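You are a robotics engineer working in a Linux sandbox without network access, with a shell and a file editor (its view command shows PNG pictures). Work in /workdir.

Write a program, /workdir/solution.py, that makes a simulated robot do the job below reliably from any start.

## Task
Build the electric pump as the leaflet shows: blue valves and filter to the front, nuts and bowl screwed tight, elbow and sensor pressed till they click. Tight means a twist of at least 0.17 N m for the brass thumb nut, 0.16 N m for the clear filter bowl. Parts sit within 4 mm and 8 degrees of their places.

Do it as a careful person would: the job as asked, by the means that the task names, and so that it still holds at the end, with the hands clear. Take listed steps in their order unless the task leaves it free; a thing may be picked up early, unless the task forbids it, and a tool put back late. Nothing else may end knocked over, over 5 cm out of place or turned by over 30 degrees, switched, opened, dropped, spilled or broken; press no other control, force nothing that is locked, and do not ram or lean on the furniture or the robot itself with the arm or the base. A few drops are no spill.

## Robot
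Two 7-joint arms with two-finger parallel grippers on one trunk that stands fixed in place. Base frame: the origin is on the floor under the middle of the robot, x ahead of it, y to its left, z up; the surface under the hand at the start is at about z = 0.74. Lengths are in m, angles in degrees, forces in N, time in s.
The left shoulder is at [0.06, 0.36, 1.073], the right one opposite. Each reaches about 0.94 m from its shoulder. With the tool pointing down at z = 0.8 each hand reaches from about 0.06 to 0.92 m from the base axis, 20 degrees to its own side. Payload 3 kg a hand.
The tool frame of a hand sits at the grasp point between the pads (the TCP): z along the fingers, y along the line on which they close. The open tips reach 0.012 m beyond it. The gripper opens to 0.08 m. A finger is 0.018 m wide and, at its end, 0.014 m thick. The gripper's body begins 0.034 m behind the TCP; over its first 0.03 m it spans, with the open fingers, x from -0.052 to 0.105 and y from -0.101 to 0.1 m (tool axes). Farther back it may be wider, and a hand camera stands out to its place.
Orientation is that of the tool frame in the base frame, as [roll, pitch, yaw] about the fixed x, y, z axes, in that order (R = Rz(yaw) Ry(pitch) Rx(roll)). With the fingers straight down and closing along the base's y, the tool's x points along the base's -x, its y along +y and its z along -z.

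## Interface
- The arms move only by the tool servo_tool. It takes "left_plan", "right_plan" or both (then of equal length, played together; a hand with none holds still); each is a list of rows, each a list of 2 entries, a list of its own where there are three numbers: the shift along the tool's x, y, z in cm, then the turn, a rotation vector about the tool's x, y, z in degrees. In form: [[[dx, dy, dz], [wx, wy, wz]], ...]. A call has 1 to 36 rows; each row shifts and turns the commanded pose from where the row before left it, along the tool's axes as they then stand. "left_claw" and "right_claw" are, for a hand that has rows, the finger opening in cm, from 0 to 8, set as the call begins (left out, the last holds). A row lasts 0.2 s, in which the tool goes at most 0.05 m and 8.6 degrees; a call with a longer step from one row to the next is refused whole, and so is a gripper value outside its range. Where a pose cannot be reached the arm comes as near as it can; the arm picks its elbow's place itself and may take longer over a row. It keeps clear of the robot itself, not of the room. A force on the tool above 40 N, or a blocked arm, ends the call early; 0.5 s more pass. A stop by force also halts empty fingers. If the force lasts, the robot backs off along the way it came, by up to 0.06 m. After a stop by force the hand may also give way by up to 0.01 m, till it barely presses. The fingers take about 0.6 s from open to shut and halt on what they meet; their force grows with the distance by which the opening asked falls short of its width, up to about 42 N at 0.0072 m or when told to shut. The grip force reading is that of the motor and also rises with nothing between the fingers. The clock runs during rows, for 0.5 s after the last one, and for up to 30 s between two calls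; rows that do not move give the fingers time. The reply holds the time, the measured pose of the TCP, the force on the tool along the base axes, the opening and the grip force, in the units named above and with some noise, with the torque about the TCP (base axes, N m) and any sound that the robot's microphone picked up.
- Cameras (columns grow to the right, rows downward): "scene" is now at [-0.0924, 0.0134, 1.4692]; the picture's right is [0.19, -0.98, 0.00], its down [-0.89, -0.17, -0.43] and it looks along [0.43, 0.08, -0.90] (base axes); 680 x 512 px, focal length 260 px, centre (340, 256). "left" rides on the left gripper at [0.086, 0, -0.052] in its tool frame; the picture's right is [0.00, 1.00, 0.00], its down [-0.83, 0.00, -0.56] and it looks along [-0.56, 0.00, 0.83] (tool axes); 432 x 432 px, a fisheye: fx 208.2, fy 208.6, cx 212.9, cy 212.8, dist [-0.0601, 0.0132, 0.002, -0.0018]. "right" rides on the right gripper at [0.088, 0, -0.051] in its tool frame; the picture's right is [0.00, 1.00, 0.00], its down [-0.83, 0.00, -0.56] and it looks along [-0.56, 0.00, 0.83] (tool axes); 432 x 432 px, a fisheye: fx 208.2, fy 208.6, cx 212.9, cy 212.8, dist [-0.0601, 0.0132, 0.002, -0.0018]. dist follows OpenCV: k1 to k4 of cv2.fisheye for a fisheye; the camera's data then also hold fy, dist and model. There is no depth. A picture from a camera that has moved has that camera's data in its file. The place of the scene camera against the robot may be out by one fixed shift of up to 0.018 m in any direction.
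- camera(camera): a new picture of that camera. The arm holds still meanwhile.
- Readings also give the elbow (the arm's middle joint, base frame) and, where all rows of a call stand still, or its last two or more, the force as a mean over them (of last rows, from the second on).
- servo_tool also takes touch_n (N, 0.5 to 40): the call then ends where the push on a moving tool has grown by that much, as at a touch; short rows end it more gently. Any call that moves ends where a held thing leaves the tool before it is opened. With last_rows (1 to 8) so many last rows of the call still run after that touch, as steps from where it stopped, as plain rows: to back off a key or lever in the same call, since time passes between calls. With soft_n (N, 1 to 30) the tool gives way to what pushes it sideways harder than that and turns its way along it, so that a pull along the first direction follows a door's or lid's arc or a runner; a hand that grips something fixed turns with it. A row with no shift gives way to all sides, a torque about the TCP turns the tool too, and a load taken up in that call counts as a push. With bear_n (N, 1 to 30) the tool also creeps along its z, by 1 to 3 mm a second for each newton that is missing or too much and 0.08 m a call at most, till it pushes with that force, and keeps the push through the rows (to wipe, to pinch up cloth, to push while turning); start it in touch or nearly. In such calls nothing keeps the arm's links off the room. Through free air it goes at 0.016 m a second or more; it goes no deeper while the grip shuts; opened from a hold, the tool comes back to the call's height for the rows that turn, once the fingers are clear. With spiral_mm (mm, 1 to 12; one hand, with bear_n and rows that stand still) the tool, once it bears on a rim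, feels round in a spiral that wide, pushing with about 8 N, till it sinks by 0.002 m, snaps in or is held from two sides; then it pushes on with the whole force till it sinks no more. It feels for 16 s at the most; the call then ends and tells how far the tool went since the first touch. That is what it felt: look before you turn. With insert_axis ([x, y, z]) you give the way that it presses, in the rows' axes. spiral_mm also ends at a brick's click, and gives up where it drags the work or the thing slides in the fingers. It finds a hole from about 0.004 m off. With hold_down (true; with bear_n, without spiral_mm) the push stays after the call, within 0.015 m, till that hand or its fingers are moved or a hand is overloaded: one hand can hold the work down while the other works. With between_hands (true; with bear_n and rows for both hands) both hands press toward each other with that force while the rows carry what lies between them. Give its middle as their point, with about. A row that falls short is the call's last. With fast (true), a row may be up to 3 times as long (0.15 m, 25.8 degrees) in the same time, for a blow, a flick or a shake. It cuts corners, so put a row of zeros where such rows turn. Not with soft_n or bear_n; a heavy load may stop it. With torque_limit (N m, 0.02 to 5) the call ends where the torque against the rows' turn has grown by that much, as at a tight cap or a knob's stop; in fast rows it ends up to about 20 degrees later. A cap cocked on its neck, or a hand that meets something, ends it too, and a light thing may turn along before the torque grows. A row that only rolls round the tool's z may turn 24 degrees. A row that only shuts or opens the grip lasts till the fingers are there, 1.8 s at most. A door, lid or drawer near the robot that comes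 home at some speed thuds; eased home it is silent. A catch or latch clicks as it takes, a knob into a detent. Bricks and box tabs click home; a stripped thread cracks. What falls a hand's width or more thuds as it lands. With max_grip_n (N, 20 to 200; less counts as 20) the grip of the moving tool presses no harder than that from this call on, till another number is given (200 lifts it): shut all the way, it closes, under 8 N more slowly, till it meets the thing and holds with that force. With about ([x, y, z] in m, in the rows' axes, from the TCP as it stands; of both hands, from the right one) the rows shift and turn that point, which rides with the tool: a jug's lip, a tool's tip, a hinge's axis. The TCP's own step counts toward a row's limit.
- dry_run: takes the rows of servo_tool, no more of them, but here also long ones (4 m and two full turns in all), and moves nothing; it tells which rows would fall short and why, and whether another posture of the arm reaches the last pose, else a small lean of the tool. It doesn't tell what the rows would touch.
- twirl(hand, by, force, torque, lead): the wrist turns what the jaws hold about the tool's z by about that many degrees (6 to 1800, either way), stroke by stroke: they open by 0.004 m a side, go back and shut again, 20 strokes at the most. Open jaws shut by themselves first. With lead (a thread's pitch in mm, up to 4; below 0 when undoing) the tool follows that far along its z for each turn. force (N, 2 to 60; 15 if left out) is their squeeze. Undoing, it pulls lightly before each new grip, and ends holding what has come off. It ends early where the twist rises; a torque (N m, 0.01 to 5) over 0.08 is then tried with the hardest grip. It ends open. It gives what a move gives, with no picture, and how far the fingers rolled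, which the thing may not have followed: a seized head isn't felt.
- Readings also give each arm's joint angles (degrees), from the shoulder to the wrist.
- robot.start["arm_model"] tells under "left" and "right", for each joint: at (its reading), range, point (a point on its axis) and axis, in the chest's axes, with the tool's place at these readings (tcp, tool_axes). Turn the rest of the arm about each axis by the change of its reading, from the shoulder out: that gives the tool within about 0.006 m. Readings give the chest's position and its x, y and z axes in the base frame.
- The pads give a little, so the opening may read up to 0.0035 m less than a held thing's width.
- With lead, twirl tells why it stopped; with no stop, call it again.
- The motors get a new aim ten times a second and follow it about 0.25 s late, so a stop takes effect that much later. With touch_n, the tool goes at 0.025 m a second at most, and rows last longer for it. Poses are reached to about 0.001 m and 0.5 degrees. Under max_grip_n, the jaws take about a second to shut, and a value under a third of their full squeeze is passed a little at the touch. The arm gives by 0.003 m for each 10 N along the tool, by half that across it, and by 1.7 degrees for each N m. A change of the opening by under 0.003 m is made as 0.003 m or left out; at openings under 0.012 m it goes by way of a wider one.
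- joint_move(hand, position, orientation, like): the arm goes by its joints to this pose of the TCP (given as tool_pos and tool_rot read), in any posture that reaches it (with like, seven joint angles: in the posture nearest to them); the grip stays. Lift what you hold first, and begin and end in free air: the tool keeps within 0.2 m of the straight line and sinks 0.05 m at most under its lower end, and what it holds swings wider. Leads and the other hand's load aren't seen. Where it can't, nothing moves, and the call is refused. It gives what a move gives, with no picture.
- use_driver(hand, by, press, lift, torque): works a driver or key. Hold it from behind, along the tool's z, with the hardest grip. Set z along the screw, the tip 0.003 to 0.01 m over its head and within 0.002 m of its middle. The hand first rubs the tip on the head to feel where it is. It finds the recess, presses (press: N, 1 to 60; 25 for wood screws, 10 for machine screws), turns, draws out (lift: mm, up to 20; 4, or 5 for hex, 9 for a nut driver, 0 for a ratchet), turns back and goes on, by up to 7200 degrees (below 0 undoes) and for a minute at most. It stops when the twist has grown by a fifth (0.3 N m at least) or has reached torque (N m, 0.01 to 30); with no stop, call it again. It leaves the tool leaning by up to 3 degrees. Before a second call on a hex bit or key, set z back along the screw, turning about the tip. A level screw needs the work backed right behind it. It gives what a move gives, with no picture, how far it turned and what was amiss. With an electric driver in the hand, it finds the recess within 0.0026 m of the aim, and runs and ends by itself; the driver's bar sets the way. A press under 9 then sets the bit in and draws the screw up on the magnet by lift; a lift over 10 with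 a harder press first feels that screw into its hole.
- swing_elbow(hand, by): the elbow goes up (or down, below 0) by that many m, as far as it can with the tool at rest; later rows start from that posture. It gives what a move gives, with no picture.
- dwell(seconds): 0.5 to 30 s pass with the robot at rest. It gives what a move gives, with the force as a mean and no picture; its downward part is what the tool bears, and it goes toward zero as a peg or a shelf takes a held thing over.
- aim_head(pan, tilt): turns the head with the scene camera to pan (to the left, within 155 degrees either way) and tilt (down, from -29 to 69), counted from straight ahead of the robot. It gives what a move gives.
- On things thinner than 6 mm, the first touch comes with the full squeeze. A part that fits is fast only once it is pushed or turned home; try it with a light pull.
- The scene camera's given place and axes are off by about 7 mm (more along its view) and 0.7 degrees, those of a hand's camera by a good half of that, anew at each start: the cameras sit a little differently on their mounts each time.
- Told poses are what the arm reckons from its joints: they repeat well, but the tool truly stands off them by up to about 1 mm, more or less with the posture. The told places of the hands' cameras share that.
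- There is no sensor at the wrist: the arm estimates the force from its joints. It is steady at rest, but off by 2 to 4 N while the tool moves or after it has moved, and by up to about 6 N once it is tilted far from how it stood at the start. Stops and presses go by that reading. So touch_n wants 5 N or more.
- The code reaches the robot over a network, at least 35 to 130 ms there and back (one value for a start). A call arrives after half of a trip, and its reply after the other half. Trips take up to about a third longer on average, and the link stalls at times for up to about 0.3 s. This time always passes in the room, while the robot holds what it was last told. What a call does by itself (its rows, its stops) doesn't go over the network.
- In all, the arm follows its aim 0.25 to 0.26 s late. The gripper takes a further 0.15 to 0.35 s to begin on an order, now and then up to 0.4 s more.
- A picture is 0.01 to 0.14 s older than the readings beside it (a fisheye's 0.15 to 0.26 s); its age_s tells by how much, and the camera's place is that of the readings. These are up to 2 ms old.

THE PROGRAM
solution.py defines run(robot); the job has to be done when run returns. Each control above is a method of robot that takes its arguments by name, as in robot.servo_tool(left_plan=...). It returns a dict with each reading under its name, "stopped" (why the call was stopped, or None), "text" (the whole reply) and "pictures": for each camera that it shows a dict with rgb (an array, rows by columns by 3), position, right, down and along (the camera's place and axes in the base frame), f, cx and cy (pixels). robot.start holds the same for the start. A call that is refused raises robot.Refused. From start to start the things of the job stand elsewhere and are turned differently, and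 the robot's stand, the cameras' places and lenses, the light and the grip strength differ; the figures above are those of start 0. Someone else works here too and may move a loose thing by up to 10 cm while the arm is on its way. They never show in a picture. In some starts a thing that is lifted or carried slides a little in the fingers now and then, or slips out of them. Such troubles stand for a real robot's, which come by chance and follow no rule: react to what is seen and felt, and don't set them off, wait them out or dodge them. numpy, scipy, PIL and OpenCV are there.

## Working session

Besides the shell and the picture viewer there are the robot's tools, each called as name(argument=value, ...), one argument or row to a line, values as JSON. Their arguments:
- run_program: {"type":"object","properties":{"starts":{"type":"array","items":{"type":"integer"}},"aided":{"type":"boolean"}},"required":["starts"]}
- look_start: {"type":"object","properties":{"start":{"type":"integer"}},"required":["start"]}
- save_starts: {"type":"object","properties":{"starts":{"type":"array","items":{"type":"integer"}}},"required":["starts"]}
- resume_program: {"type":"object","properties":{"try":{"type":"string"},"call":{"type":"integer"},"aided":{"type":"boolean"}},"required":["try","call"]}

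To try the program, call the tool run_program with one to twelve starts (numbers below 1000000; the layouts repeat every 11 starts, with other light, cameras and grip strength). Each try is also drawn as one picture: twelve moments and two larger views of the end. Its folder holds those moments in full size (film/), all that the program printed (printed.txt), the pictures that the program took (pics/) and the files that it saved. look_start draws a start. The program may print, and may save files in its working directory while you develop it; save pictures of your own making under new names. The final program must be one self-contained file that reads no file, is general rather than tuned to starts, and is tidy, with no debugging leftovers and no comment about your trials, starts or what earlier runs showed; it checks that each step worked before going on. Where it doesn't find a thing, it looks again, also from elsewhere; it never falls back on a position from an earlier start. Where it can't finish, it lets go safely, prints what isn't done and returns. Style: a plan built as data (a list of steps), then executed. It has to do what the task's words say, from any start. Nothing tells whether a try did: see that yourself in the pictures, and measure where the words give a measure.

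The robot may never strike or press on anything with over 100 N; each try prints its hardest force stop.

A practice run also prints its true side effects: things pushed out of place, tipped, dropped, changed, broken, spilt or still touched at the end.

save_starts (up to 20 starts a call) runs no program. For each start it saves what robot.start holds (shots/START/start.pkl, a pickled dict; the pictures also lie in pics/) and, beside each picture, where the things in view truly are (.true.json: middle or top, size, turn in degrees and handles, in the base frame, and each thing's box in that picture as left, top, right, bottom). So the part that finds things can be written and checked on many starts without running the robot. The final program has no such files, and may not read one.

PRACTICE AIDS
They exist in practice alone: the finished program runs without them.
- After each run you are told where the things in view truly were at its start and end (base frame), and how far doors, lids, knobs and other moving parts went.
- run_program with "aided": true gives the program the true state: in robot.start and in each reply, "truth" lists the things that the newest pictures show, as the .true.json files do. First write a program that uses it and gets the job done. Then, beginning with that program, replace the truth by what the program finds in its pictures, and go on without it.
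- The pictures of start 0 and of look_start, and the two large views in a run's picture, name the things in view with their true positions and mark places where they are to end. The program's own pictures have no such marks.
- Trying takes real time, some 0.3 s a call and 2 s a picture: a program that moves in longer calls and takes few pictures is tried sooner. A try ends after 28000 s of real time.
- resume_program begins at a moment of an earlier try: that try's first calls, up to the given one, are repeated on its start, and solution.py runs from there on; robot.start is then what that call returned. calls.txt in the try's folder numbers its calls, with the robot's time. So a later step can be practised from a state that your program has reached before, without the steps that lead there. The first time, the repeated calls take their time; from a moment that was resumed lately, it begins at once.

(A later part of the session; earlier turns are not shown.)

```bash
cd /workdir; cat src/c_vision2.py src/f_grasp.py
```

```text
# ---------------------------------------------------------------- finding things

# Scores of a match between a shape and the pictures.
PLAIN, FAIR, FAINT, POOR, HOPELESS = 0.8, 0.45, 0.38, 0.33, 0.15
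CELL, TILT_COST = 3, 0.01
# A part rests at a tilt as slight as this only where an edge props it up.
PROPPED = 30


@dataclass(eq=False)
class Part:
    """A part as it was seen.  The score tells that it is there, the merit which of two poses is the right one."""
    kind: Kind
    pose: np.ndarray
    score: float = 1
    sharpness: float = 0
    views: list = field(default_factory=list)
    misses: int = 0

    @property
    def merit(self):
        return self.score + 0.65 * self.sharpness

    @property
    def centre(self):
        return apply(self.pose, self.kind.shape.centre)

    @property
    def thing(self):
        return self.kind.shape, self.pose


def better(a, b):
    return b if a is None or b.merit > a.merit else a


def square(reach, step):
    """Level offsets on a grid."""
    line = np.arange(-int(reach / step), int(reach / step) + 1) * step
    return np.stack(np.meshgrid(line, line, [0.0]), -1).reshape(-1, 3)


def scan(pictures, shape, pose, offsets=np.zeros((1, 3)), screens=()):
    """The best score of a shape over some shifts of a pose, and the pose that has it."""
    scores, weights = zip(*[p.match(shape, pose, offsets, screens) for p in pictures])
    scores = np.dot(weights, scores) / (sum(weights) + 1e-6)
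    return scores.max(), shift(offsets[scores.argmax()]) @ pose


def locate(pictures, shape, pose, reach, yaws, screens=()):
    """The score and pose of a large thing that stands within reach of the pose."""
    turned = [nudge(pose, np.r_[0, 0, 0, 0, 0, yaw], pose[:3, 3]) for yaw in yaws]
    rough = sorted((scan(pictures, shape, p, square(reach, 5), screens) for p in turned), key=lambda r: -r[0])
    fitted = [refine(pictures, shape, p, [8, 8, 0, 0, 0, 3], (6, 4, 3, 2), screens) for _, p in rough[:3]]
    return max((scan(pictures, shape, p, screens=screens) for p in fitted), key=lambda r: r[0])


def find_mat(picture):
    """The rough pose of the nearest green mat in a picture of the whole bench, or None."""
    cells = np.stack(np.meshgrid(np.arange(150, 1150, 5), np.arange(-700, 700, 5), [TABLE_HEIGHT]), -1)[:, :, 0]
    uv = picture.project(cells)
    lightness, redness, _ = np.moveaxis(picture.colours()[picture.index(uv)], 2, 0)
    seen = picture.inside(uv) & (lightness > np.median(lightness) - 0.3)
    green = np.uint8(seen & (redness < np.percentile(redness[seen], 3) + 0.06))
    green = cv2.morphologyEx(cv2.morphologyEx(green, cv2.MORPH_OPEN, np.ones((3, 3))), cv2.MORPH_CLOSE, np.ones((9, 9)))
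    count, labels = cv2.connectedComponents(green)
    boxes = [cv2.minAreaRect(np.float32(cells[labels == k][:, :2])) for k in range(1, count)]
    boxes = [box for box in boxes if np.abs(np.sort(box[1]) - MAT_SIZE).max() < 55]
    if not boxes:
        return None
    centre, _, angle = min(boxes, key=lambda box: np.hypot(*box[0]))
    return shift(*centre, TABLE_HEIGHT) @ turn(Z, (angle + 45) % 90 - 135)


def learn_cast(pictures, mat):
    """Takes a camera's colour cast from how it shows the mat."""
    points, seen = apply(mat, square(100, 8) + Z * MAT_HEIGHT), []
    for p in pictures:
        free = p.free(apply(inverse(p.camera), points))
        seen.append(p.colours()[p.index(p.project(points[free]))])
    seen = np.vstack(seen)
    if len(seen) > 100:
        pictures[0].eye.cast = np.median(seen, axis=0) - next(row[1] for row in COLOURS if row[0] == "mat")


def best_views(pictures, point, screens, count):
    seeing = [p for p in pictures if p.free(apply(inverse(p.camera), [point]), screens)[0]]
    return sorted(seeing, key=lambda p: np.linalg.norm(p.camera[:3, 3] - point))[:count]


@functools.cache
def resting_poses(kind, tilt, roll):
    """Poses of a part that rests so on the level z = 0, with its middle over the origin."""
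    flat = tilt % 180 == 0
    yaws = [0] if flat and not kind.turns else range(0, 360 // (kind.turns if flat else 1), 12 if kind.turns else 30)
    poses = [turn(Z, yaw) @ turn(X, tilt) @ turn(Z, roll) @ shift(-kind.shape.centre) for yaw in yaws]
    return [shift(0, 0, -apply(pose, kind.shape.corners)[:, 2].min()) @ pose for pose in poses]


def settle(views, kind, pose, screens):
    """The part fitted to the views: at the height and tilt of the pose, unless it clearly lies otherwise."""
    best = None
    for spread, handicap in (([3, 3, 0, 0, 0, 8], 0), ([2, 2, 3, 0, 0, 5], 0.1), ([2, 2, 3, 10, 10, 5], 0.11)):
        pose = refine(views, kind.shape, pose, spread, (2.5, 1.5) if best else (4, 2.5, 1.5), screens)
        score = scan(views, kind.shape, pose, screens=screens)[0]
        sharpness = np.mean([p.sharpness(kind.shape, pose, screens) for p in views])
        best = better(best, Part(kind, pose, score - handicap, sharpness))
    return best


def identify(views, kind, place, levels, screens):
    """The pose near the place that explains the views best as a part of this kind."""
    step = max(1.2 * np.linalg.norm(views[0].camera[:3, 3] - place) / views[0].focal[0], 0.05 * kind.shape.radius)
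    reach = 3 + 0.36 * kind.shape.radius
    offsets, best = square(reach, max(step, reach / 6)), None
    for rests in (kind.rests[:1], [rest for rest in kind.rests[1:] if len(levels) > 1 or not 0 < rest[0] <= PROPPED]):
        rough = []
        for level, rest in itertools.product(levels, rests):
            scans = [scan(views[:4], kind.shape, shift(*place[:2], level) @ pose, offsets, screens) for pose in resting_poses(kind, *rest)]
            handicap = 0.03 * min(kind.rests.index(rest), 2)
            rough += [(score, handicap, pose) for score, pose in sorted(scans, key=lambda r: -r[0])[:3 if len(rests) == 1 else 2]]
        for score, handicap, pose in sorted(rough, key=lambda r: r[1] - r[0])[:5]:
            if best is None or score > best.score - 0.12:
                part = settle(views, kind, pose, screens)
                best = better(best, replace(part, score=part.score - handicap))
        if best.score > PLAIN or best.score < HOPELESS:
            break
    return best


def see_held(picture, kind, held):
    """The pose of a part in the tool's frame: as it was taken, unless it has clearly slid down or swung between the pads."""
    shape, tool = kind.shape, picture.tool
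    across = unit(np.cross(tool[:3, 1], Z))
    axes = np.c_[across, tool[:3, 1], np.cross(across, tool[:3, 1])]
    slides, guesses = np.arange(-2, 13.0), []
    for tilt in range(-24, 25, 4):
        pose = tool @ shift(0, 0, PAD_MIDDLE) @ turn(Y, tilt) @ shift(0, 0, -PAD_MIDDLE) @ held
        scores = picture.match(shape, pose, np.outer(-slides, axes[:, 2]), ())[0] - TILT_COST * abs(tilt) - 0.004 * np.abs(slides)
        guesses.append((scores.max(), shift(-slides[scores.argmax()] * axes[:, 2]) @ pose))
    best = taken = Part(kind, tool @ held, max(0.25, scan([picture], shape, tool @ held)[0] + 0.04))
    for pose in [taken.pose] + [pose for _, pose in sorted(guesses, key=lambda g: -g[0])[:2]]:
        pose = refine([picture], shape, pose, [0.5, 0.3, 1.2, 0.2, 0.6, 0.1], (3, 2, 1.5), (), axes)
        best = better(best, Part(kind, pose, scan([picture], shape, pose)[0] - TILT_COST * swerve(pose, taken.pose)))
    return held if distance(best.pose, taken.pose) < 3 and swerve(best.pose, taken.pose) < 5 else inverse(tool) @ best.pose


def likely_places(pictures, kinds, cells, usable, screens):
    """For each kind, the cells round which the pictures show most of its paints, with their merits."""
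    sights, places = {}, {}
    for height in (9, 20):
        points, sights[height] = cells[usable] + Z * height, []
        for p in pictures:
            q = apply(inverse(p.camera), points)
            far = np.linalg.norm(q, axis=1)
            near = np.flatnonzero(far < 480)
            near = near[p.free(q[near], screens)]
            sights[height].append((p, near, p.pixels(q[near]), (300 / far[near]) ** 3))
    for kind in kinds:
        total, weight = np.zeros(usable.sum()), np.full(usable.sum(), 0.1)
        for p, near, uv, share in sights[9 if kind.shape.high[2] < 17 else 20]:
            total[near] += share * np.max([p.paint_match(uv, PAINTS.index(paint)) for paint in kind.paints], axis=0)
            weight[near] += share
        merit = np.zeros(usable.shape, np.float32)
        merit[usable] = np.maximum(total / weight + 0.2, 0)
        size = np.mean((kind.shape.high - kind.shape.low)[:2]) / 2 / CELL
        merit = cv2.GaussianBlur(merit, (0, 0), 0.65 * size) - 0.7 * cv2.GaussianBlur(merit, (0, 0), 1.5 * size)
        peaks = usable & (merit > 0.02) & (merit == cv2.dilate(merit, np.ones((2 * int(size) + 1,) * 2)))
        places[kind] = sorted(zip(merit[peaks], cells[peaks]), key=lambda peak: -peak[0])
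    return places


def overlap(a, b):
    """Whether two parts would lie in one another."""
    if np.linalg.norm(a.centre - b.centre) > a.kind.shape.radius + b.kind.shape.radius:
        return False
    cores = [p.kind.shape.centre + 0.6 * (p.kind.shape.skin[:, :3] - p.kind.shape.centre) for p in (a, b)]
    return any(q.kind.shape.meets(apply(inverse(q.pose) @ p.pose, core)) for p, q, core in zip((a, b), (b, a), cores))


# ---------------------------------------------------------------- choosing a grasp

@dataclass(frozen=True)
class Grips:
    """The ways to hold a kind of part: tool poses in the part's frame, widths and costs."""
    poses: np.ndarray
    widths: np.ndarray
    costs: np.ndarray


@functools.cache
def grips_of(kind):
    poses, widths, costs = [], [], []
    for hold in kind.holds:
        low, high = hold.z
        line = np.linspace(low, high, 25)
        spots = np.array([(x, 0, z) for z in line for x in np.linspace(-0.5, 0.5, 31 if hold.length else 1) * hold.length])
        heights = np.linspace(low - 4, high + 5.5, min(14, int(high - low + 9.5) + 1))
        asides = (0, -10, 10, -22, 22, -36, 36) if hold.length > 50 else (0, -3, 3, -6, 6, -7.5, 7.5)
        closings = [c + half for c in hold.closing for half in (0, 180)] if hold.closing else [90]
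        for closing in closings:
            frame = shift(*hold.at, 0) @ turn(Z, closing - 90)
            near = np.vstack([fingers(hold.width + 0.6), PALM[::5]])
            for height, aside, tilt in itertools.product(heights, asides, range(-180, 180, 10)):
                pad = shift(aside, 0, height) @ turn(Y, tilt) @ DOWN
                touched = spots[np.abs(apply(inverse(pad), spots)).max(1) < PAD_HALF]
                overlap = np.ptp(touched[:, 2]) if len(touched) else 0
                pose = frame @ pad @ shift(0, 0, -PAD_MIDDLE)
                if overlap >= min(4.5, 0.55 * (high - low)) and not kind.shape.meets(apply(pose, near)):
                    poses.append(pose)
                    widths.append(hold.width)
                    costs.append(hold.cost + 0.35 * max(0, min(high - low, 11) - overlap) + abs(aside) * (0.1 if hold.length > 50 else 0.27)
                                 + 0.05 * abs(height - (low + high) / 2) + 0.01 * abs(closing - closings[0]) % 1.8)
    return Grips(np.array(poses), np.array(widths), np.array(costs))


def likenesses(kind, pose):
    """The poses that look the same as this one."""
    if kind.turns:
        spins = np.arange(kind.turns) * 360 / kind.turns
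    else:
        spins = heading(pose[2, :2]) + np.arange(0, 360, 10)
    same = [pose @ turn(Z, spin) for spin in spins]
    if kind.two_faced:
        same += [p @ shift(kind.shape.centre) @ turn(X, 180) @ shift(-kind.shape.centre) for p in same]
    return np.array(same)


def nearest_likeness(kind, pose, other):
    """Of the poses that look like the first, the one that is turned least against the other."""
    same = likenesses(kind, pose)
    best = same[(same[:, :3, :3] * other[:3, :3]).sum((1, 2)).argmax()]
    return best if kind.turns else best @ turn(Z, heading((inverse(best) @ other)[:3, 0]))


STEEPEST = 90
TAKING_GAP, LEAVING_GAP, TWIRLING_GAP = 6, 4, 16
HOVER = 55


class Station:
    """What it costs an arm to have a part in its fingers at one place, for every grip.

    A quick estimate is made for all grips at once; the room for the whole hand is only
    measured for those that come into question.  Where the part is to be screwed on by the
    length of a thread, the tool has to stand on its axis and needs room all round.
    """

    def __init__(self, arm, grips, poses, terrain, gap=TAKING_GAP, lift=HOVER, extra=0, thread=0):
        self.arm, self.grips, self.poses, self.terrain, self.gap, self.thread = arm, grips, poses, terrain, gap, thread
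        self.known = {}
        self.costs = np.full((len(grips.costs), len(poses)), np.inf)
        downward = -grips.poses[:, :3, 2] @ poses[:, 2, :3].T
        slant = np.abs(grips.poses[:, :3, 1] @ poses[:, 2, :3].T)
        allowed = (downward >= np.cos(np.radians(3 if thread else STEEPEST + 1))) & (slant < 0.25)
        if thread:
            allowed &= np.linalg.norm(grips.poses[:, :2, 3], axis=1, keepdims=True) < 2.5
        for width in np.unique(grips.widths):
            for pairs in batches(np.argwhere(allowed & (grips.widths == width)[:, None])):
                tools = poses[pairs[:, 1]] @ grips.poses[pairs[:, 0]]
                keep = terrain.may_fit(outposts(width + gap), tools)
                (g, p), tools = pairs[keep].T, tools[keep]
                slack = np.min([arm.slack(raised(tools, up)) for up in (0, lift / 2, lift)], axis=0)
                lean = np.degrees(np.arccos(np.minimum(downward[g, p], 1)))
                self.costs[g, p] = lean / 30 + (lean / 35) ** 2 + 10 * slant[g, p] + arm.unease(tools, slack)
        self.costs += extra

    def best(self, grip):
        """The cost and the part's pose for the best use of a grip."""
        if grip not in self.known:
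            best = np.inf, None
            width = self.grips.widths[grip]
            points = hand(width, width + self.gap)
            if self.thread:
                sweep = [apply(shift(0, 0, self.thread) @ turn(Z, spin), fingers(width + TWIRLING_GAP)) for spin in range(0, 180, 20)]
                points = np.vstack([points, *sweep])
            for p in np.argsort(self.costs[grip]):
                if self.costs[grip, p] >= best[0]:
                    break
                tool = self.poses[p] @ self.grips.poses[grip]
                room = min(self.terrain.room(points, tool), self.terrain.room(PALM, tool) - 1)
                arm_room = self.terrain.room(self.arm.links(tool)) if room > 0 else 0
                if arm_room >= ARM_ROOM:
                    cost = self.costs[grip, p] + 2.5 / room + 4 / self.terrain.room(PALM, tool) + 28 / arm_room - 2
                    best = min(best, (cost, self.poses[p]), key=lambda b: b[0])
            self.known[grip] = best
        return self.known[grip]


@dataclass
class Transfer:
    """One arm takes a part that has the pose start and lets go of it at the pose end, which may be the seat of a step."""
    cost: float
    arm: Arm
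    grip: np.ndarray
    width: float
    start: np.ndarray
    end: np.ndarray
    step: object = None


def link(sources, targets, limit=np.inf, step=None):
    """The best transfer under the limit between the stations, which are listed arm by arm, or None."""
    grips, best = sources[0].grips, None
    bounds = np.array([grips.costs + a.costs.min(1) + b.costs.min(1) + 1 for a, b in zip(sources, targets)])
    for side, grip in zip(*np.unravel_index(np.argsort(bounds, axis=None), bounds.shape)):
        source, target = sources[side], targets[side]
        if bounds[side, grip] >= limit:
            break
        taking, start = source.best(grip)
        if grips.costs[grip] + taking + target.costs[grip].min() < limit:
            leaving, end = target.best(grip)
            cost = grips.costs[grip] + taking + leaving
            if cost < limit:
                limit, best = cost, Transfer(cost, source.arm, grips.poses[grip], grips.widths[grip], start, end, step)
    return best


@dataclass
class Slide:
    """One arm sets a fingertip on a part and draws it along the way."""
    cost: float
    arm: Arm
    tool: np.ndarray
    way: np.ndarray


def fingertip_on(points, angles):
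    """Poses of the open hand, tilted, slanted and spun by the angles, whose lowest corner rests on the points."""
    tools = np.tile(np.eye(4), (len(points), 1, 1))
    tools[:, :3, :3] = Rotation.from_euler("yxz", angles, degrees=True).as_matrix() @ DOWN[:3, :3]
    corners = np.array([(x, y, FINGER_TIP) for x in (-8, 8) for y in (-53, 53)])
    lowest = corners[(tools[:, 2, :3] @ corners.T).argmin(1)]
    tools[:, :3, 3] = points - np.einsum("nij,nj->ni", tools[:, :3, :3], lowest)
    return tools


def touch_points(part, way):
    """The points on top of a part on which a fingertip may draw it, and the one at which it would be least apt to tip."""
    shape = part.kind.shape
    skin = apply(part.pose, shape.skin[:, :3])
    top = skin[skin[:, 2] > skin[:, 2].max() - 3]
    depth = np.min([s.gap(apply(inverse(part.pose), top - 4 * Z)) for s in shape.solids], axis=0)
    foot = np.ptp(skin[skin[:, 2] < skin[:, 2].min() + 1] @ unit(way)) / 2
    behind = np.clip(0.6 * np.ptp(skin[:, 2]) - 0.7 * foot, 0, 0.55 * foot)
    return top[depth <= np.median(depth) + 0.1], part.centre - behind * unit(way)


def find_slide(arm, part, way, terrain):
    """The best slide along the way that a random search turns up, or None.  A slide with little room costs much."""
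    top, ideal = touch_points(part, way)
    random, points, found = np.random.default_rng(0), hand(WIDEST), []
    stops = np.array([shift(way * t) for t in np.linspace(0, 1, 2 + int(np.linalg.norm(way) / 15))])
    tries = np.c_[random.uniform((-60, -45, 0), (60, 45, 360), (30000, 3)), top[random.integers(len(top), size=30000)]]
    for spread in (6, 4, 3, 2, 2, 1, 0):
        tools = fingertip_on(tries[:, 3:], tries[:, :3])
        slack = np.min([arm.slack(move @ tools) for move in (stops[0], stops[-1], shift(0, 0, HOVER))], axis=0)
        costs = (np.hypot(*tries.T[:2]) / 12 + arm.unease(tools, slack)
                 + 5 * np.linalg.norm((tries[:, 3:] - ideal)[:, :2], axis=1) / part.kind.shape.radius)
        order = np.argsort(costs)[:np.isfinite(costs).sum()]
        for move in (stops[0], stops[-1]):
            order = order[terrain.may_fit(outposts(WIDEST), move @ tools[order])]
        for i in np.r_[order[:50], random.permutation(order[50:])[:200]]:
            poses = stops @ tools[i]
            bodies = np.vstack([apply(pose, points) for pose in poses]), np.vstack([arm.links(pose) for pose in poses])
            crowding = sum((~terrain.keeps(2, body)).sum() for body in bodies)
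            room = 2 if crowding else min(terrain.room(bodies[0]) + 1, terrain.room(bodies[1]))
            found.append((costs[i] + 60 / room + 5 * np.sqrt(crowding), crowding, tries[i], tools[i]))
        found = sorted(found, key=lambda f: f[0])[:20]
        if not found or spread < 4 and found[0][1] > 150:
            return None
        tries = np.repeat([f[2] for f in found], 60, axis=0) + random.normal(0, spread, (60 * len(found), 6))
        tries[:, 3:] = top[np.linalg.norm(tries[:, None, 3:] - top, axis=2).argmin(1)]
    return next((Slide(cost, arm, tool, way) for cost, crowding, _, tool in found if not crowding), None)
```

```bash
cd /workdir; cat dev/hook.py dev/rr.py; grep -v "^  " runs/021_start437/log.txt | cut -c1-200 | tail -70
```

```text
# ---- development hook: logging against the truth
import pickle, time, traceback, os
np.set_printoptions(precision=1, suppress=True, linewidth=200)
KINDS = {'hub': HUB, 'bearing': BEARING, 'housing': HOUSING, 'diaphragm': DIAPHRAGM, 'piston': PISTON, 'plate': PLATE, 'blue': BLUE_VALVE, 'red': RED_VALVE,
         'head': HEAD, 'nut': NUT, 'gauze': FILTER, 'bowl': BOWL, 'elbow': ELBOW, 'sensor': SENSOR}
NAMES = {k.name: k for k in KINDS.values()}
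def kind_of(t): return next((k for n, k in KINDS.items() if n in t['name'].split()), None)
class G: n = 0; t = 0; truth = []; seen = []; job = None; meta = {}
def log(*a):
    with open('log.txt', 'a') as f: print(f'{G.n} {G.t:.0f}s', *a, file=f)
class Spy:
    def __init__(s, r): s.r = r; s.start = r.start; s.Refused = r.Refused
    def __getattr__(s, name):
        def call(**a):
            try: rep = getattr(s.r, name)(**a)
            except s.Refused as e: log('REFUSED', name, e); raise
            G.n += 1; G.t = rep.get('t', G.t)
            if name == 'camera':
                G.truth = [t for t in rep.get('truth', []) if kind_of(t)]
                G.seen = [u for u in G.seen if not any(t['name'] == u['name'] and np.linalg.norm(np.subtract(t['centre'], u['centre'])) < .01 for t in G.truth)] + G.truth
            else:
                h = a.get('hand') or ('left' if 'left_plan' in a else 'right'); st = rep.get('stopped'); extra = [k + ' ' + str(v)[:70] for k, v in rep.items() if 'reach' in k]
                if st or rep.get('heard') or extra or name != 'servo_tool' or 'bear_n' in a:
                    log('   ', name[:5], {k: v for k, v in a.items() if k in ('bear_n', 'spiral_mm', 'by')} or '', 'z %.1f' % (rep[h + '_tool_pos'][2] * 1000), 'w %.1f' % (rep[h + '_width'] * 1000), np.array(rep[h + '_wrist_force']),
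                        (st or '').split('hand): ')[-1].replace('the force on the tool changed by as much as was asked', 'TOUCH').split('; the commanded')[0][:80], rep.get('heard') or '', rep.get('fingers rolled', ''), *extra)
            return rep
        return call
def err(part, pool=None):
    ts = [t for t in (G.truth if pool is None else pool) if kind_of(t) is part.kind]
    if not ts: return '(no truth)'
    t = min(ts, key=lambda t: np.linalg.norm(np.array(t['centre']) * 1000 - part.centre)); tilt = angle_between(part.pose[:3, 2], Z)
    yaw = ' yaw %.0f' % ((heading(part.pose[:3, 0]) - t['yaw'] + 180 / part.kind.turns) % (360 / part.kind.turns) - 180 / part.kind.turns) if part.kind.turns else ''
    return f"e{part.centre - np.array(t['centre']) * 1000} tilt {tilt:.0f}/{t['tilt']}{yaw}"
def wrap(owner, name):
    def deco(f):
        old = getattr(owner, name) if owner else globals()[name]
        new = lambda *a, **k: f(old, *a, **k)
        setattr(owner, name, new) if owner else globals().__setitem__(name, new)
    return deco
def pack(job):
    b = job.bench
    return dict(pump=b.pump, mat=b.mat, leaf=b.leaflets, loose=[(p.kind.name, p.pose, p.score) for p in b.loose], built=[(p.kind.name, p.pose, p.score) for p in b.built],
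                eyes={a.name: (a.eye.fix, a.eye.cast) for a in job.arms})
def keep(tag, **more): pickle.dump(dict(pack(G.job), **more), open(f's{G.n:04d}_{tag}.pk', 'wb'))
def inp(p): return apply(inverse(G.job.bench.pump), p)[:2].round()
@wrap(Arm, 'look')
def _(old, arm):
    p = old(arm); p.n = G.n; G.meta[G.n] = dict(hand=arm.name, tool=arm.tool, opening=arm.opening, truth=G.truth); pickle.dump(G.meta, open('meta.pk', 'wb')); return p
@wrap(Job, 'survey')
def _(old, job):
    try: old(job)
    except Exception: log(traceback.format_exc()); raise
    log('survey pump', job.bench.pump[:3, 3], '%.1f' % heading(job.bench.pump[:3, 0]), 'missing', [k.name for k in job.bench.missing()], 'cpu %.0f' % time.process_time())
    for p in job.bench.loose:
        if p.score < .55: log('   ', p.kind.name, '%.2f' % p.score, err(p, G.seen))
@wrap(Job, 'carry_out')
def _(old, job, step):
    keep('step'); log('==', step.name, 'cpu %.0f' % time.process_time())
    try: old(job, step)
    except Hopeless: raise
    except Exception: log(traceback.format_exc()); raise
@wrap(None, 'choose')
def _(old, bench, arms, step):
    keep('choose'); part, m = old(bench, arms, step); lean = lambda t: round(angle_between(t[:3, 2], -Z))
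    if part is None: log('pull mat', m.arm.name, m.way)
    elif isinstance(m, Slide): log('slide', part.kind.name, inp(part.centre), m.arm.name, 'c%.0f' % m.cost, m.way @ bench.pump[:3, :2], lean(m.tool))
    elif m: log('take', part.kind.name, inp(part.centre), m.arm.name, 'c%.0f' % m.cost, lean(m.start @ m.grip), lean(m.end @ m.grip), m.step.seat if m.step else f'to {inp(m.end[:3, 3])}')
    return part, m
@wrap(Bench, 'review')
def _(old, bench, pictures, part, closely=False):
    if closely: keep('review', pics=[p.n for p in pictures], part=bench.loose.index(part))
    c = part.centre; old(bench, pictures, part, closely)
    if closely or part not in bench.loose: log('  saw' if part in bench.loose else '  LOST', part.kind.name, '%.2f' % part.score, 'moved %.0f' % np.linalg.norm(part.centre - c), err(part))
@wrap(Bench, 'detect')
def _(old, bench, *a):
    before = list(bench.loose); old(bench, *a)
    if before and len(before) + len(bench.built) > 4:
        for p in bench.loose:
            if p not in before: log('  FOUND', p.kind.name, inp(p.centre), '%.2f' % p.score, err(p, G.seen))
@wrap(None, 'see_held')
def _(old, picture, kind, held):
    keep('held', pics=[picture.n], kind=kind.name, held=held); new = old(picture, kind, held)
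    log('  held w%.1f' % picture.opening, 'before', err(Part(kind, picture.tool @ held)), 'after', err(Part(kind, picture.tool @ new))); return new
@wrap(Job, 'insert')
def _(old, job, step):
    old(job, step); l = job.load; c = step.kind.shape.centre; log('  in %.1f' % (apply(l.arm.tool @ l.held, c) - apply(job.seat(step), c))[2])
@wrap(Job, 'inspect')
def _(old, job, arm, part, step):
    p = old(job, arm, part, step); keep('inspect', step=[s.name for s in PLAN].index(step.name), seat=step.seat); log('  inspect %.2f' % p.score, p.centre - apply(job.bench.pump @ shift(step.seat), p.kind.shape.centre), '%.0f' % heading(p.pose[:3, 0]), err(p)); return p
@wrap(Job, 'follow_mat')
def _(old, job, arm, way):
    old(job, arm, way); d = inverse(job.bench.mat_home) @ job.bench.mat; log('  mat', d[:2, 3], '%.1f' % heading(d[:3, 0]))
@wrap(Job, 'search')
def _(old, job, kind): log('SEARCH', kind.name); return old(job, kind)
_init = Job.__init__
def init(job, robot): _init(job, robot); G.job = job
Job.__init__ = init
_print = print
def print(*a, **k):
    _print(*a, **k)
    if 'file' not in k: log('!!', *a)
_run = run
def run(robot):
    import resource
    try: _run(Spy(robot))
    except Exception: log(traceback.format_exc()); raise
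INJECTED = {}; INJECT = True
@wrap(None, 'see_held')
def _(old, picture, kind, held):
    new = old(picture, kind, held)
    if kind in (ELBOW, SENSOR) and kind not in INJECTED and INJECT and abs(G.job.bench.pump[1, 3] - 160) < 5 and G.job.load.transfer.step:
        INJECTED[kind] = 1; log('  INJECT'); return new @ turn(Z, 12)
    return new
"""access to a logged run"""
from util import *
import os, re, sol
NAMES={k.name:k for k in KINDS.values()}
class Run:
    def __init__(s,name):
        s.dir=glob.glob(f'/workdir/runs/*{name}')[-1]; s.meta=pickle.load(open(s.dir+'/meta.pk','rb'))
        fs=sorted((f for f in glob.glob(s.dir+'/pics/*.png') if re.search(r'/\d+_(left|right)\.png',f) and '/000_' not in f),key=lambda f:int(os.path.basename(f).split('_')[0]))
        s.files=dict(zip(sorted(s.meta),fs)); assert len(fs)==len(s.meta),(len(fs),len(s.meta))
        s.eyes={h:Eye(*e) for h,e in s.state(s.tags('step')[0])['eyes'].items()} if s.tags('step') else {h:Eye() for h in ('left','right')}
    def tags(s,t): return sorted(glob.glob(f'{s.dir}/s*_{t}.pk'))
    def state(s,f): return pickle.load(open(f if '/' in f else f'{s.dir}/{f}.pk','rb'))
    def pic(s,n):
        m=s.meta[n]; f=s.files[n]; d=json.load(open(f[:-3]+'json')); d['rgb']=cv2.imread(f)[...,::-1].copy()
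        p=Picture(d,s.eyes[m['hand']],m['tool'],m['opening']); p.truth=m['truth']; p.n=n; p.hand=m['hand']; return p
    def bench(s,st):
        if isinstance(st,str): st=s.state(st)
        b=Bench(st['pump'],st['mat'],[x.kind for x in PLAN]); b.leaflets=st['leaf']
        b.loose=[Part(NAMES[n],p,sc) for n,p,sc in st['loose']]; b.built=[Part(NAMES[n],p,sc) for n,p,sc in st['built']]; return b
def truth_of(part,truth):
    ts=[t for t in truth if kind_of(t) is part.kind]
    return min(ts,key=lambda t:np.linalg.norm(np.array(t['centre'])*1000-part.centre)) if ts else None
169 397s     servo  z 907.8 w 55.8 [ 0.4 -0.3 -0.9]    right hand out of reach, approached as far as the arm can row 1 (row 1: the arm would meet the other arm; short by 0.023 m and 0
169 397s !! valve plate, blue rings to the front: the hand did not arrive: the arm fell short
170 398s     servo  z 907.8 w 55.8 [ 0.4 -0.3 -0.9]    right hand out of reach, approached as far as the arm can row 1 (row 1: the arm would meet the other arm; short by 0.023 m and 0
170 398s !! valve plate, blue rings to the front: the hand did not arrive: the arm fell short
171 399s     servo  z 907.8 w 55.8 [ 0.3 -0.2 -1. ]    right hand out of reach, approached as far as the arm can row 1 (row 1: the arm would meet the other arm; short by 0.023 m and 0
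171 399s !! valve plate, blue rings to the front: the hand did not arrive: the arm fell short
172 400s     servo  z 907.8 w 55.8 [ 0.4 -0.2 -0.9]    right hand out of reach, approached as far as the arm can row 1 (row 1: the arm would meet the other arm; short by 0.023 m and 0
172 400s !! valve plate, blue rings to the front: the hand did not arrive: the arm fell short
173 401s     servo  z 907.8 w 55.8 [ 0.3 -0.3 -0.9]    right hand out of reach, approached as far as the arm can row 1 (row 1: the arm would meet the other arm; short by 0.023 m and 0
173 401s !! valve plate, blue rings to the front: the hand did not arrive: the arm fell short
174 402s     servo  z 907.8 w 55.8 [ 0.3 -0.3 -0.9]    right hand out of reach, approached as far as the arm can row 1 (row 1: the arm would meet the other arm; short by 0.023 m and 0
174 402s !! valve plate, blue rings to the front: the hand did not arrive: the arm fell short
175 403s     servo  z 907.8 w 55.8 [ 0.3 -0.1 -0.9]    right hand out of reach, approached as far as the arm can row 1 (row 1: the arm would meet the other arm; short by 0.023 m and 0
175 403s !! valve plate, blue rings to the front: the hand did not arrive: the arm fell short
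176 404s     servo  z 907.8 w 55.8 [ 0.3 -0.3 -0.9]    right hand out of reach, approached as far as the arm can row 1 (row 1: the arm would meet the other arm; short by 0.023 m and 0
176 404s !! valve plate, blue rings to the front: the hand did not arrive: the arm fell short
177 405s     servo  z 907.8 w 55.8 [ 0.4 -0.4 -1. ]    right hand out of reach, approached as far as the arm can row 1 (row 1: the arm would meet the other arm; short by 0.023 m and 0
177 405s !! valve plate, blue rings to the front: the hand did not arrive: the arm fell short
178 406s     servo  z 907.8 w 55.8 [ 0.4 -0.3 -0.9]    right hand out of reach, approached as far as the arm can row 1 (row 1: the arm would meet the other arm; short by 0.023 m and 0
178 406s !! valve plate, blue rings to the front: the hand did not arrive: the arm fell short
179 407s     servo  z 907.8 w 55.8 [ 0.2 -0.3 -0.8]    right hand out of reach, approached as far as the arm can row 1 (row 1: the arm would meet the other arm; short by 0.023 m and 0
179 407s !! valve plate, blue rings to the front: the hand did not arrive: the arm fell short
180 408s     servo  z 907.8 w 55.8 [ 0.3 -0.3 -1. ]    right hand out of reach, approached as far as the arm can row 1 (row 1: the arm would meet the other arm; short by 0.023 m and 0
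180 408s !! valve plate, blue rings to the front: the hand did not arrive: the arm fell short
181 409s     servo  z 907.8 w 55.8 [ 0.3 -0.3 -1. ]    right hand out of reach, approached as far as the arm can row 1 (row 1: the arm would meet the other arm; short by 0.023 m and 0
181 409s !! valve plate, blue rings to the front: the hand did not arrive: the arm fell short
182 410s     servo  z 907.8 w 55.8 [ 0.3 -0.3 -1. ]    right hand out of reach, approached as far as the arm can row 1 (row 1: the arm would meet the other arm; short by 0.023 m and 0
182 410s !! valve plate, blue rings to the front: the hand did not arrive: the arm fell short
183 411s     servo  z 907.8 w 55.8 [ 0.3 -0.2 -0.9]    right hand out of reach, approached as far as the arm can row 1 (row 1: the arm would meet the other arm; short by 0.023 m and 0
183 411s !! valve plate, blue rings to the front: the hand did not arrive: the arm fell short
184 412s     servo  z 907.8 w 55.8 [ 0.4 -0.4 -1. ]    right hand out of reach, approached as far as the arm can row 1 (row 1: the arm would meet the other arm; short by 0.023 m and 0
184 412s !! valve plate, blue rings to the front: the hand did not arrive: the arm fell short
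185 413s     servo  z 907.8 w 55.8 [ 0.3 -0.3 -1. ]    right hand out of reach, approached as far as the arm can row 1 (row 1: the arm would meet the other arm; short by 0.023 m and 0
185 413s !! valve plate, blue rings to the front: the hand did not arrive: the arm fell short
186 414s     servo  z 907.8 w 55.8 [ 0.3 -0.4 -1. ]    right hand out of reach, approached as far as the arm can row 1 (row 1: the arm would meet the other arm; short by 0.023 m and 0
186 414s !! valve plate, blue rings to the front: the hand did not arrive: the arm fell short
187 415s     servo  z 907.8 w 55.8 [ 0.4 -0.3 -1.1]    right hand out of reach, approached as far as the arm can row 1 (row 1: the arm would meet the other arm; short by 0.023 m and 0
187 415s !! valve plate, blue rings to the front: the hand did not arrive: the arm fell short
188 416s     servo  z 907.8 w 55.8 [ 0.4 -0.2 -1. ]    right hand out of reach, approached as far as the arm can row 1 (row 1: the arm would meet the other arm; short by 0.023 m and 0
188 416s !! valve plate, blue rings to the front: the hand did not arrive: the arm fell short
189 417s     servo  z 907.8 w 55.8 [ 0.4 -0.3 -1. ]    right hand out of reach, approached as far as the arm can row 1 (row 1: the arm would meet the other arm; short by 0.023 m and 0
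189 417s !! valve plate, blue rings to the front: the hand did not arrive: the arm fell short
190 418s     servo  z 907.8 w 55.8 [ 0.4 -0.3 -1. ]    right hand out of reach, approached as far as the arm can row 1 (row 1: the arm would meet the other arm; short by 0.023 m and 0
190 418s !! valve plate, blue rings to the front: the hand did not arrive: the arm fell short
191 419s     servo  z 907.8 w 55.8 [ 0.2 -0.3 -0.9]    right hand out of reach, approached as far as the arm can row 1 (row 1: the arm would meet the other arm; short by 0.023 m and 0
191 419s !! valve plate, blue rings to the front: the hand did not arrive: the arm fell short
192 420s     servo  z 907.8 w 55.8 [ 0.3 -0.3 -1. ]    right hand out of reach, approached as far as the arm can row 1 (row 1: the arm would meet the other arm; short by 0.023 m and 0
192 420s !! valve plate, blue rings to the front: the hand did not arrive: the arm fell short
193 421s     servo  z 907.8 w 55.8 [ 0.3 -0.3 -1. ]    right hand out of reach, approached as far as the arm can row 1 (row 1: the arm would meet the other arm; short by 0.023 m and 0
193 421s !! valve plate, blue rings to the front: the hand did not arrive: the arm fell short
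194 422s     servo  z 907.8 w 55.8 [ 0.3 -0.3 -1. ]    right hand out of reach, approached as far as the arm can row 1 (row 1: the arm would meet the other arm; short by 0.023 m and 0
194 422s !! valve plate, blue rings to the front: the hand did not arrive: the arm fell short
195 423s     servo  z 907.8 w 55.8 [ 0.4 -0.3 -0.9]    right hand out of reach, approached as far as the arm can row 1 (row 1: the arm would meet the other arm; short by 0.023 m and 0
195 423s !! valve plate, blue rings to the front: the hand did not arrive: the arm fell short
196 424s     servo  z 907.8 w 55.8 [ 0.3 -0.2 -1. ]    right hand out of reach, approached as far as the arm can row 1 (row 1: the arm would meet the other arm; short by 0.023 m and 0
196 424s !! valve plate, blue rings to the front: the hand did not arrive: the arm fell short
197 425s     servo  z 907.8 w 55.8 [ 0.3 -0.2 -0.9]    right hand out of reach, approached as far as the arm can row 1 (row 1: the arm would meet the other arm; short by 0.023 m and 0
197 425s !! valve plate, blue rings to the front: the hand did not arrive: the arm fell short
198 426s     servo  z 907.8 w 55.8 [ 0.3 -0.4 -0.9]    right hand out of reach, approached as far as the arm can row 1 (row 1: the arm would meet the other arm; short by 0.023 m and 0
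198 426s !! valve plate, blue rings to the front: the hand did not arrive: the arm fell short
199 426s     servo  z 907.8 w 55.8 [ 0.4 -0.2 -1. ]    right hand out of reach, approached as far as the arm can row 1 (row 1: the arm would meet the other arm; short by 0.023 m and 0
199 426s !! valve plate, blue rings to the front: the hand did not arrive: the arm fell short
200 428s     servo  z 907.8 w 55.8 [ 0.3 -0.3 -0.9]    right hand out of reach, approached as far as the arm can row 1 (row 1: the arm would meet the other arm; short by 0.023 m and 0
200 428s !! valve plate, blue rings to the front: the hand did not arrive: the arm fell short
200 428s !! Stopped: too many setbacks.  Not done: valve plate, blue rings to the front; left red valve; right red valve; left blue valve; right blue valve; pump head, filter socket to the front; left
201 428s     servo  z 907.8 w 55.8 [ 0.4 -0.2 -1.1]    right hand out of reach, approached as far as the arm can row 1 (row 1: the arm would meet the other arm; short by 0.023 m and 0
202 430s     servo  z 907.8 w 55.8 [ 0.3 -0.2 -1. ]    right hand out of reach, approached as far as the arm can row 1 (row 1: the arm would meet the other arm; short by 0.023 m and 0
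203 430s     servo  z 907.8 w 55.8 [ 0.4 -0.3 -1. ]    right hand out of reach, approached as far as the arm can row 1 (row 1: the arm would meet the other arm; short by 0.023 m and 0
206 448s     servo  z 758.9 w 55.8 [-0.5 -1.5 -0.5] TOUCH  
209 458s end cpu 141 mem ['218008']
```

```bash
cd /workdir; grep -n "valve plate" runs/021_start437/log.txt | head -3 | cut -c1-150; awk '$1>=140 && $1<=164' runs/021_start437/log.txt | cut -c1-260; grep -n "reach\|blocked" runs/021_start436/log.txt | head -6 | cut -c1-260; for s in 429 430 431 432 433 434 435 438 439; do echo $s $(grep -c "out of reach" runs/021_start$s/log.txt); done
```

```text
46:151 365s == valve plate, blue rings to the front cpu 131
47:151 365s take valve plate [-144. -115.] right c3 0 0 (0, 0, 25)
48:156 379s   saw valve plate 0.80 moved 2 e[ 0.8 -0.8  1.2] tilt 0/0 yaw 0
143 354s   held w22.3 before e[ 0.7 -1.  -0.6] tilt 0/0 after e[ 0.7 -1.  -0.6] tilt 0/0
146 359s     servo  z 882.2 w 22.3 [-0.9  0.3  1.2] TOUCH  
146 359s   in -0.6
151 365s   inspect 0.78 [0.1 0.6 0. ] -90 e[ 0.2 -1.7 -0.5] tilt 0/0
151 365s == valve plate, blue rings to the front cpu 131
151 365s take valve plate [-144. -115.] right c3 0 0 (0, 0, 25)
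156 379s   saw valve plate 0.80 moved 2 e[ 0.8 -0.8  1.2] tilt 0/0 yaw 0
162 391s     servo  z 907.9 w 55.8 [ 0.3 -0.4 -0.9]    right hand out of reach, approached as far as the arm can row 6 (row 6: the arm would meet the other arm; short by 0.018 m and 0
162 391s !! valve plate, blue rings to the front: the hand did not arrive: the arm fell short
163 392s     servo  z 907.8 w 55.8 [ 0.4 -0.3 -0.9]    right hand out of reach, approached as far as the arm can row 1 (row 1: the arm would meet the other arm; short by 0.023 m and 0
163 392s !! valve plate, blue rings to the front: the hand did not arrive: the arm fell short
164 393s     servo  z 907.8 w 55.8 [ 0.4 -0.4 -1. ]    right hand out of reach, approached as far as the arm can row 1 (row 1: the arm would meet the other arm; short by 0.023 m and 0
164 393s !! valve plate, blue rings to the front: the hand did not arrive: the arm fell short
72:215 534s     servo  z 878.4 w 30.8 [-0.5 -0.3  0.6]    left hand out of reach, approached as far as the arm can row 8 (row 8: joint 1 at its end (1 is at the shoulder); short by 0.02
73:216 535s     swing {'by': np.float64(0.23375718607351906)} z 878.6 w 30.8 [ 1.4 -0.8 -0.9]    left hand out of reach, approached as far as the arm can row 1
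74:217 536s     servo  z 878.6 w 30.8 [ 2.2 -0.8 -1. ]    left hand out of reach, approached as far as the arm can row 2 (row 2: joint 1 at its end (1 is at the shoulder); short by 0.04
75:218 537s     swing {'by': np.float64(0.22606990237983018)} z 878.3 w 30.8 [ 1.2 -2.4 -0.4]    left hand out of reach, approached as far as the arm can row 1
76:219 538s     servo  z 877.3 w 30.8 [ 0.7 -1.6  0.2]    left hand out of reach, approached as far as the arm can row 2 (row 2: joint 1 at its end (1 is at the shoulder); short by 0.03
77:220 539s     swing {'by': np.float64(0.2235965981603133)} z 877.7 w 30.8 [ 0.7 -1.6  0.3]    left hand out of reach, approached as far as the arm can row 1
429 2
430 0
431 0
432 0
433 0
434 5
435 0
438 8
439 1
```

```bash
cd /workdir; sed -n '155,166p' runs/021_start437/calls.txt | cut -c1-330; ls runs/021_start437 | head -8
```

```text
155 379.3 s servo_tool
156 379.4 s camera
157 380.5 s servo_tool
158 382.9 s servo_tool
159 385.3 s servo_tool
160 387.0 s servo_tool
161 388.7 s servo_tool
162 390.6 s servo_tool
163 391.6 s servo_tool
164 392.6 s servo_tool
165 393.5 s servo_tool
166 394.5 s servo_tool
calls.txt
film
film.png
log.txt
meta.pk
pics
printed.txt
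s0032_choose.pk
```

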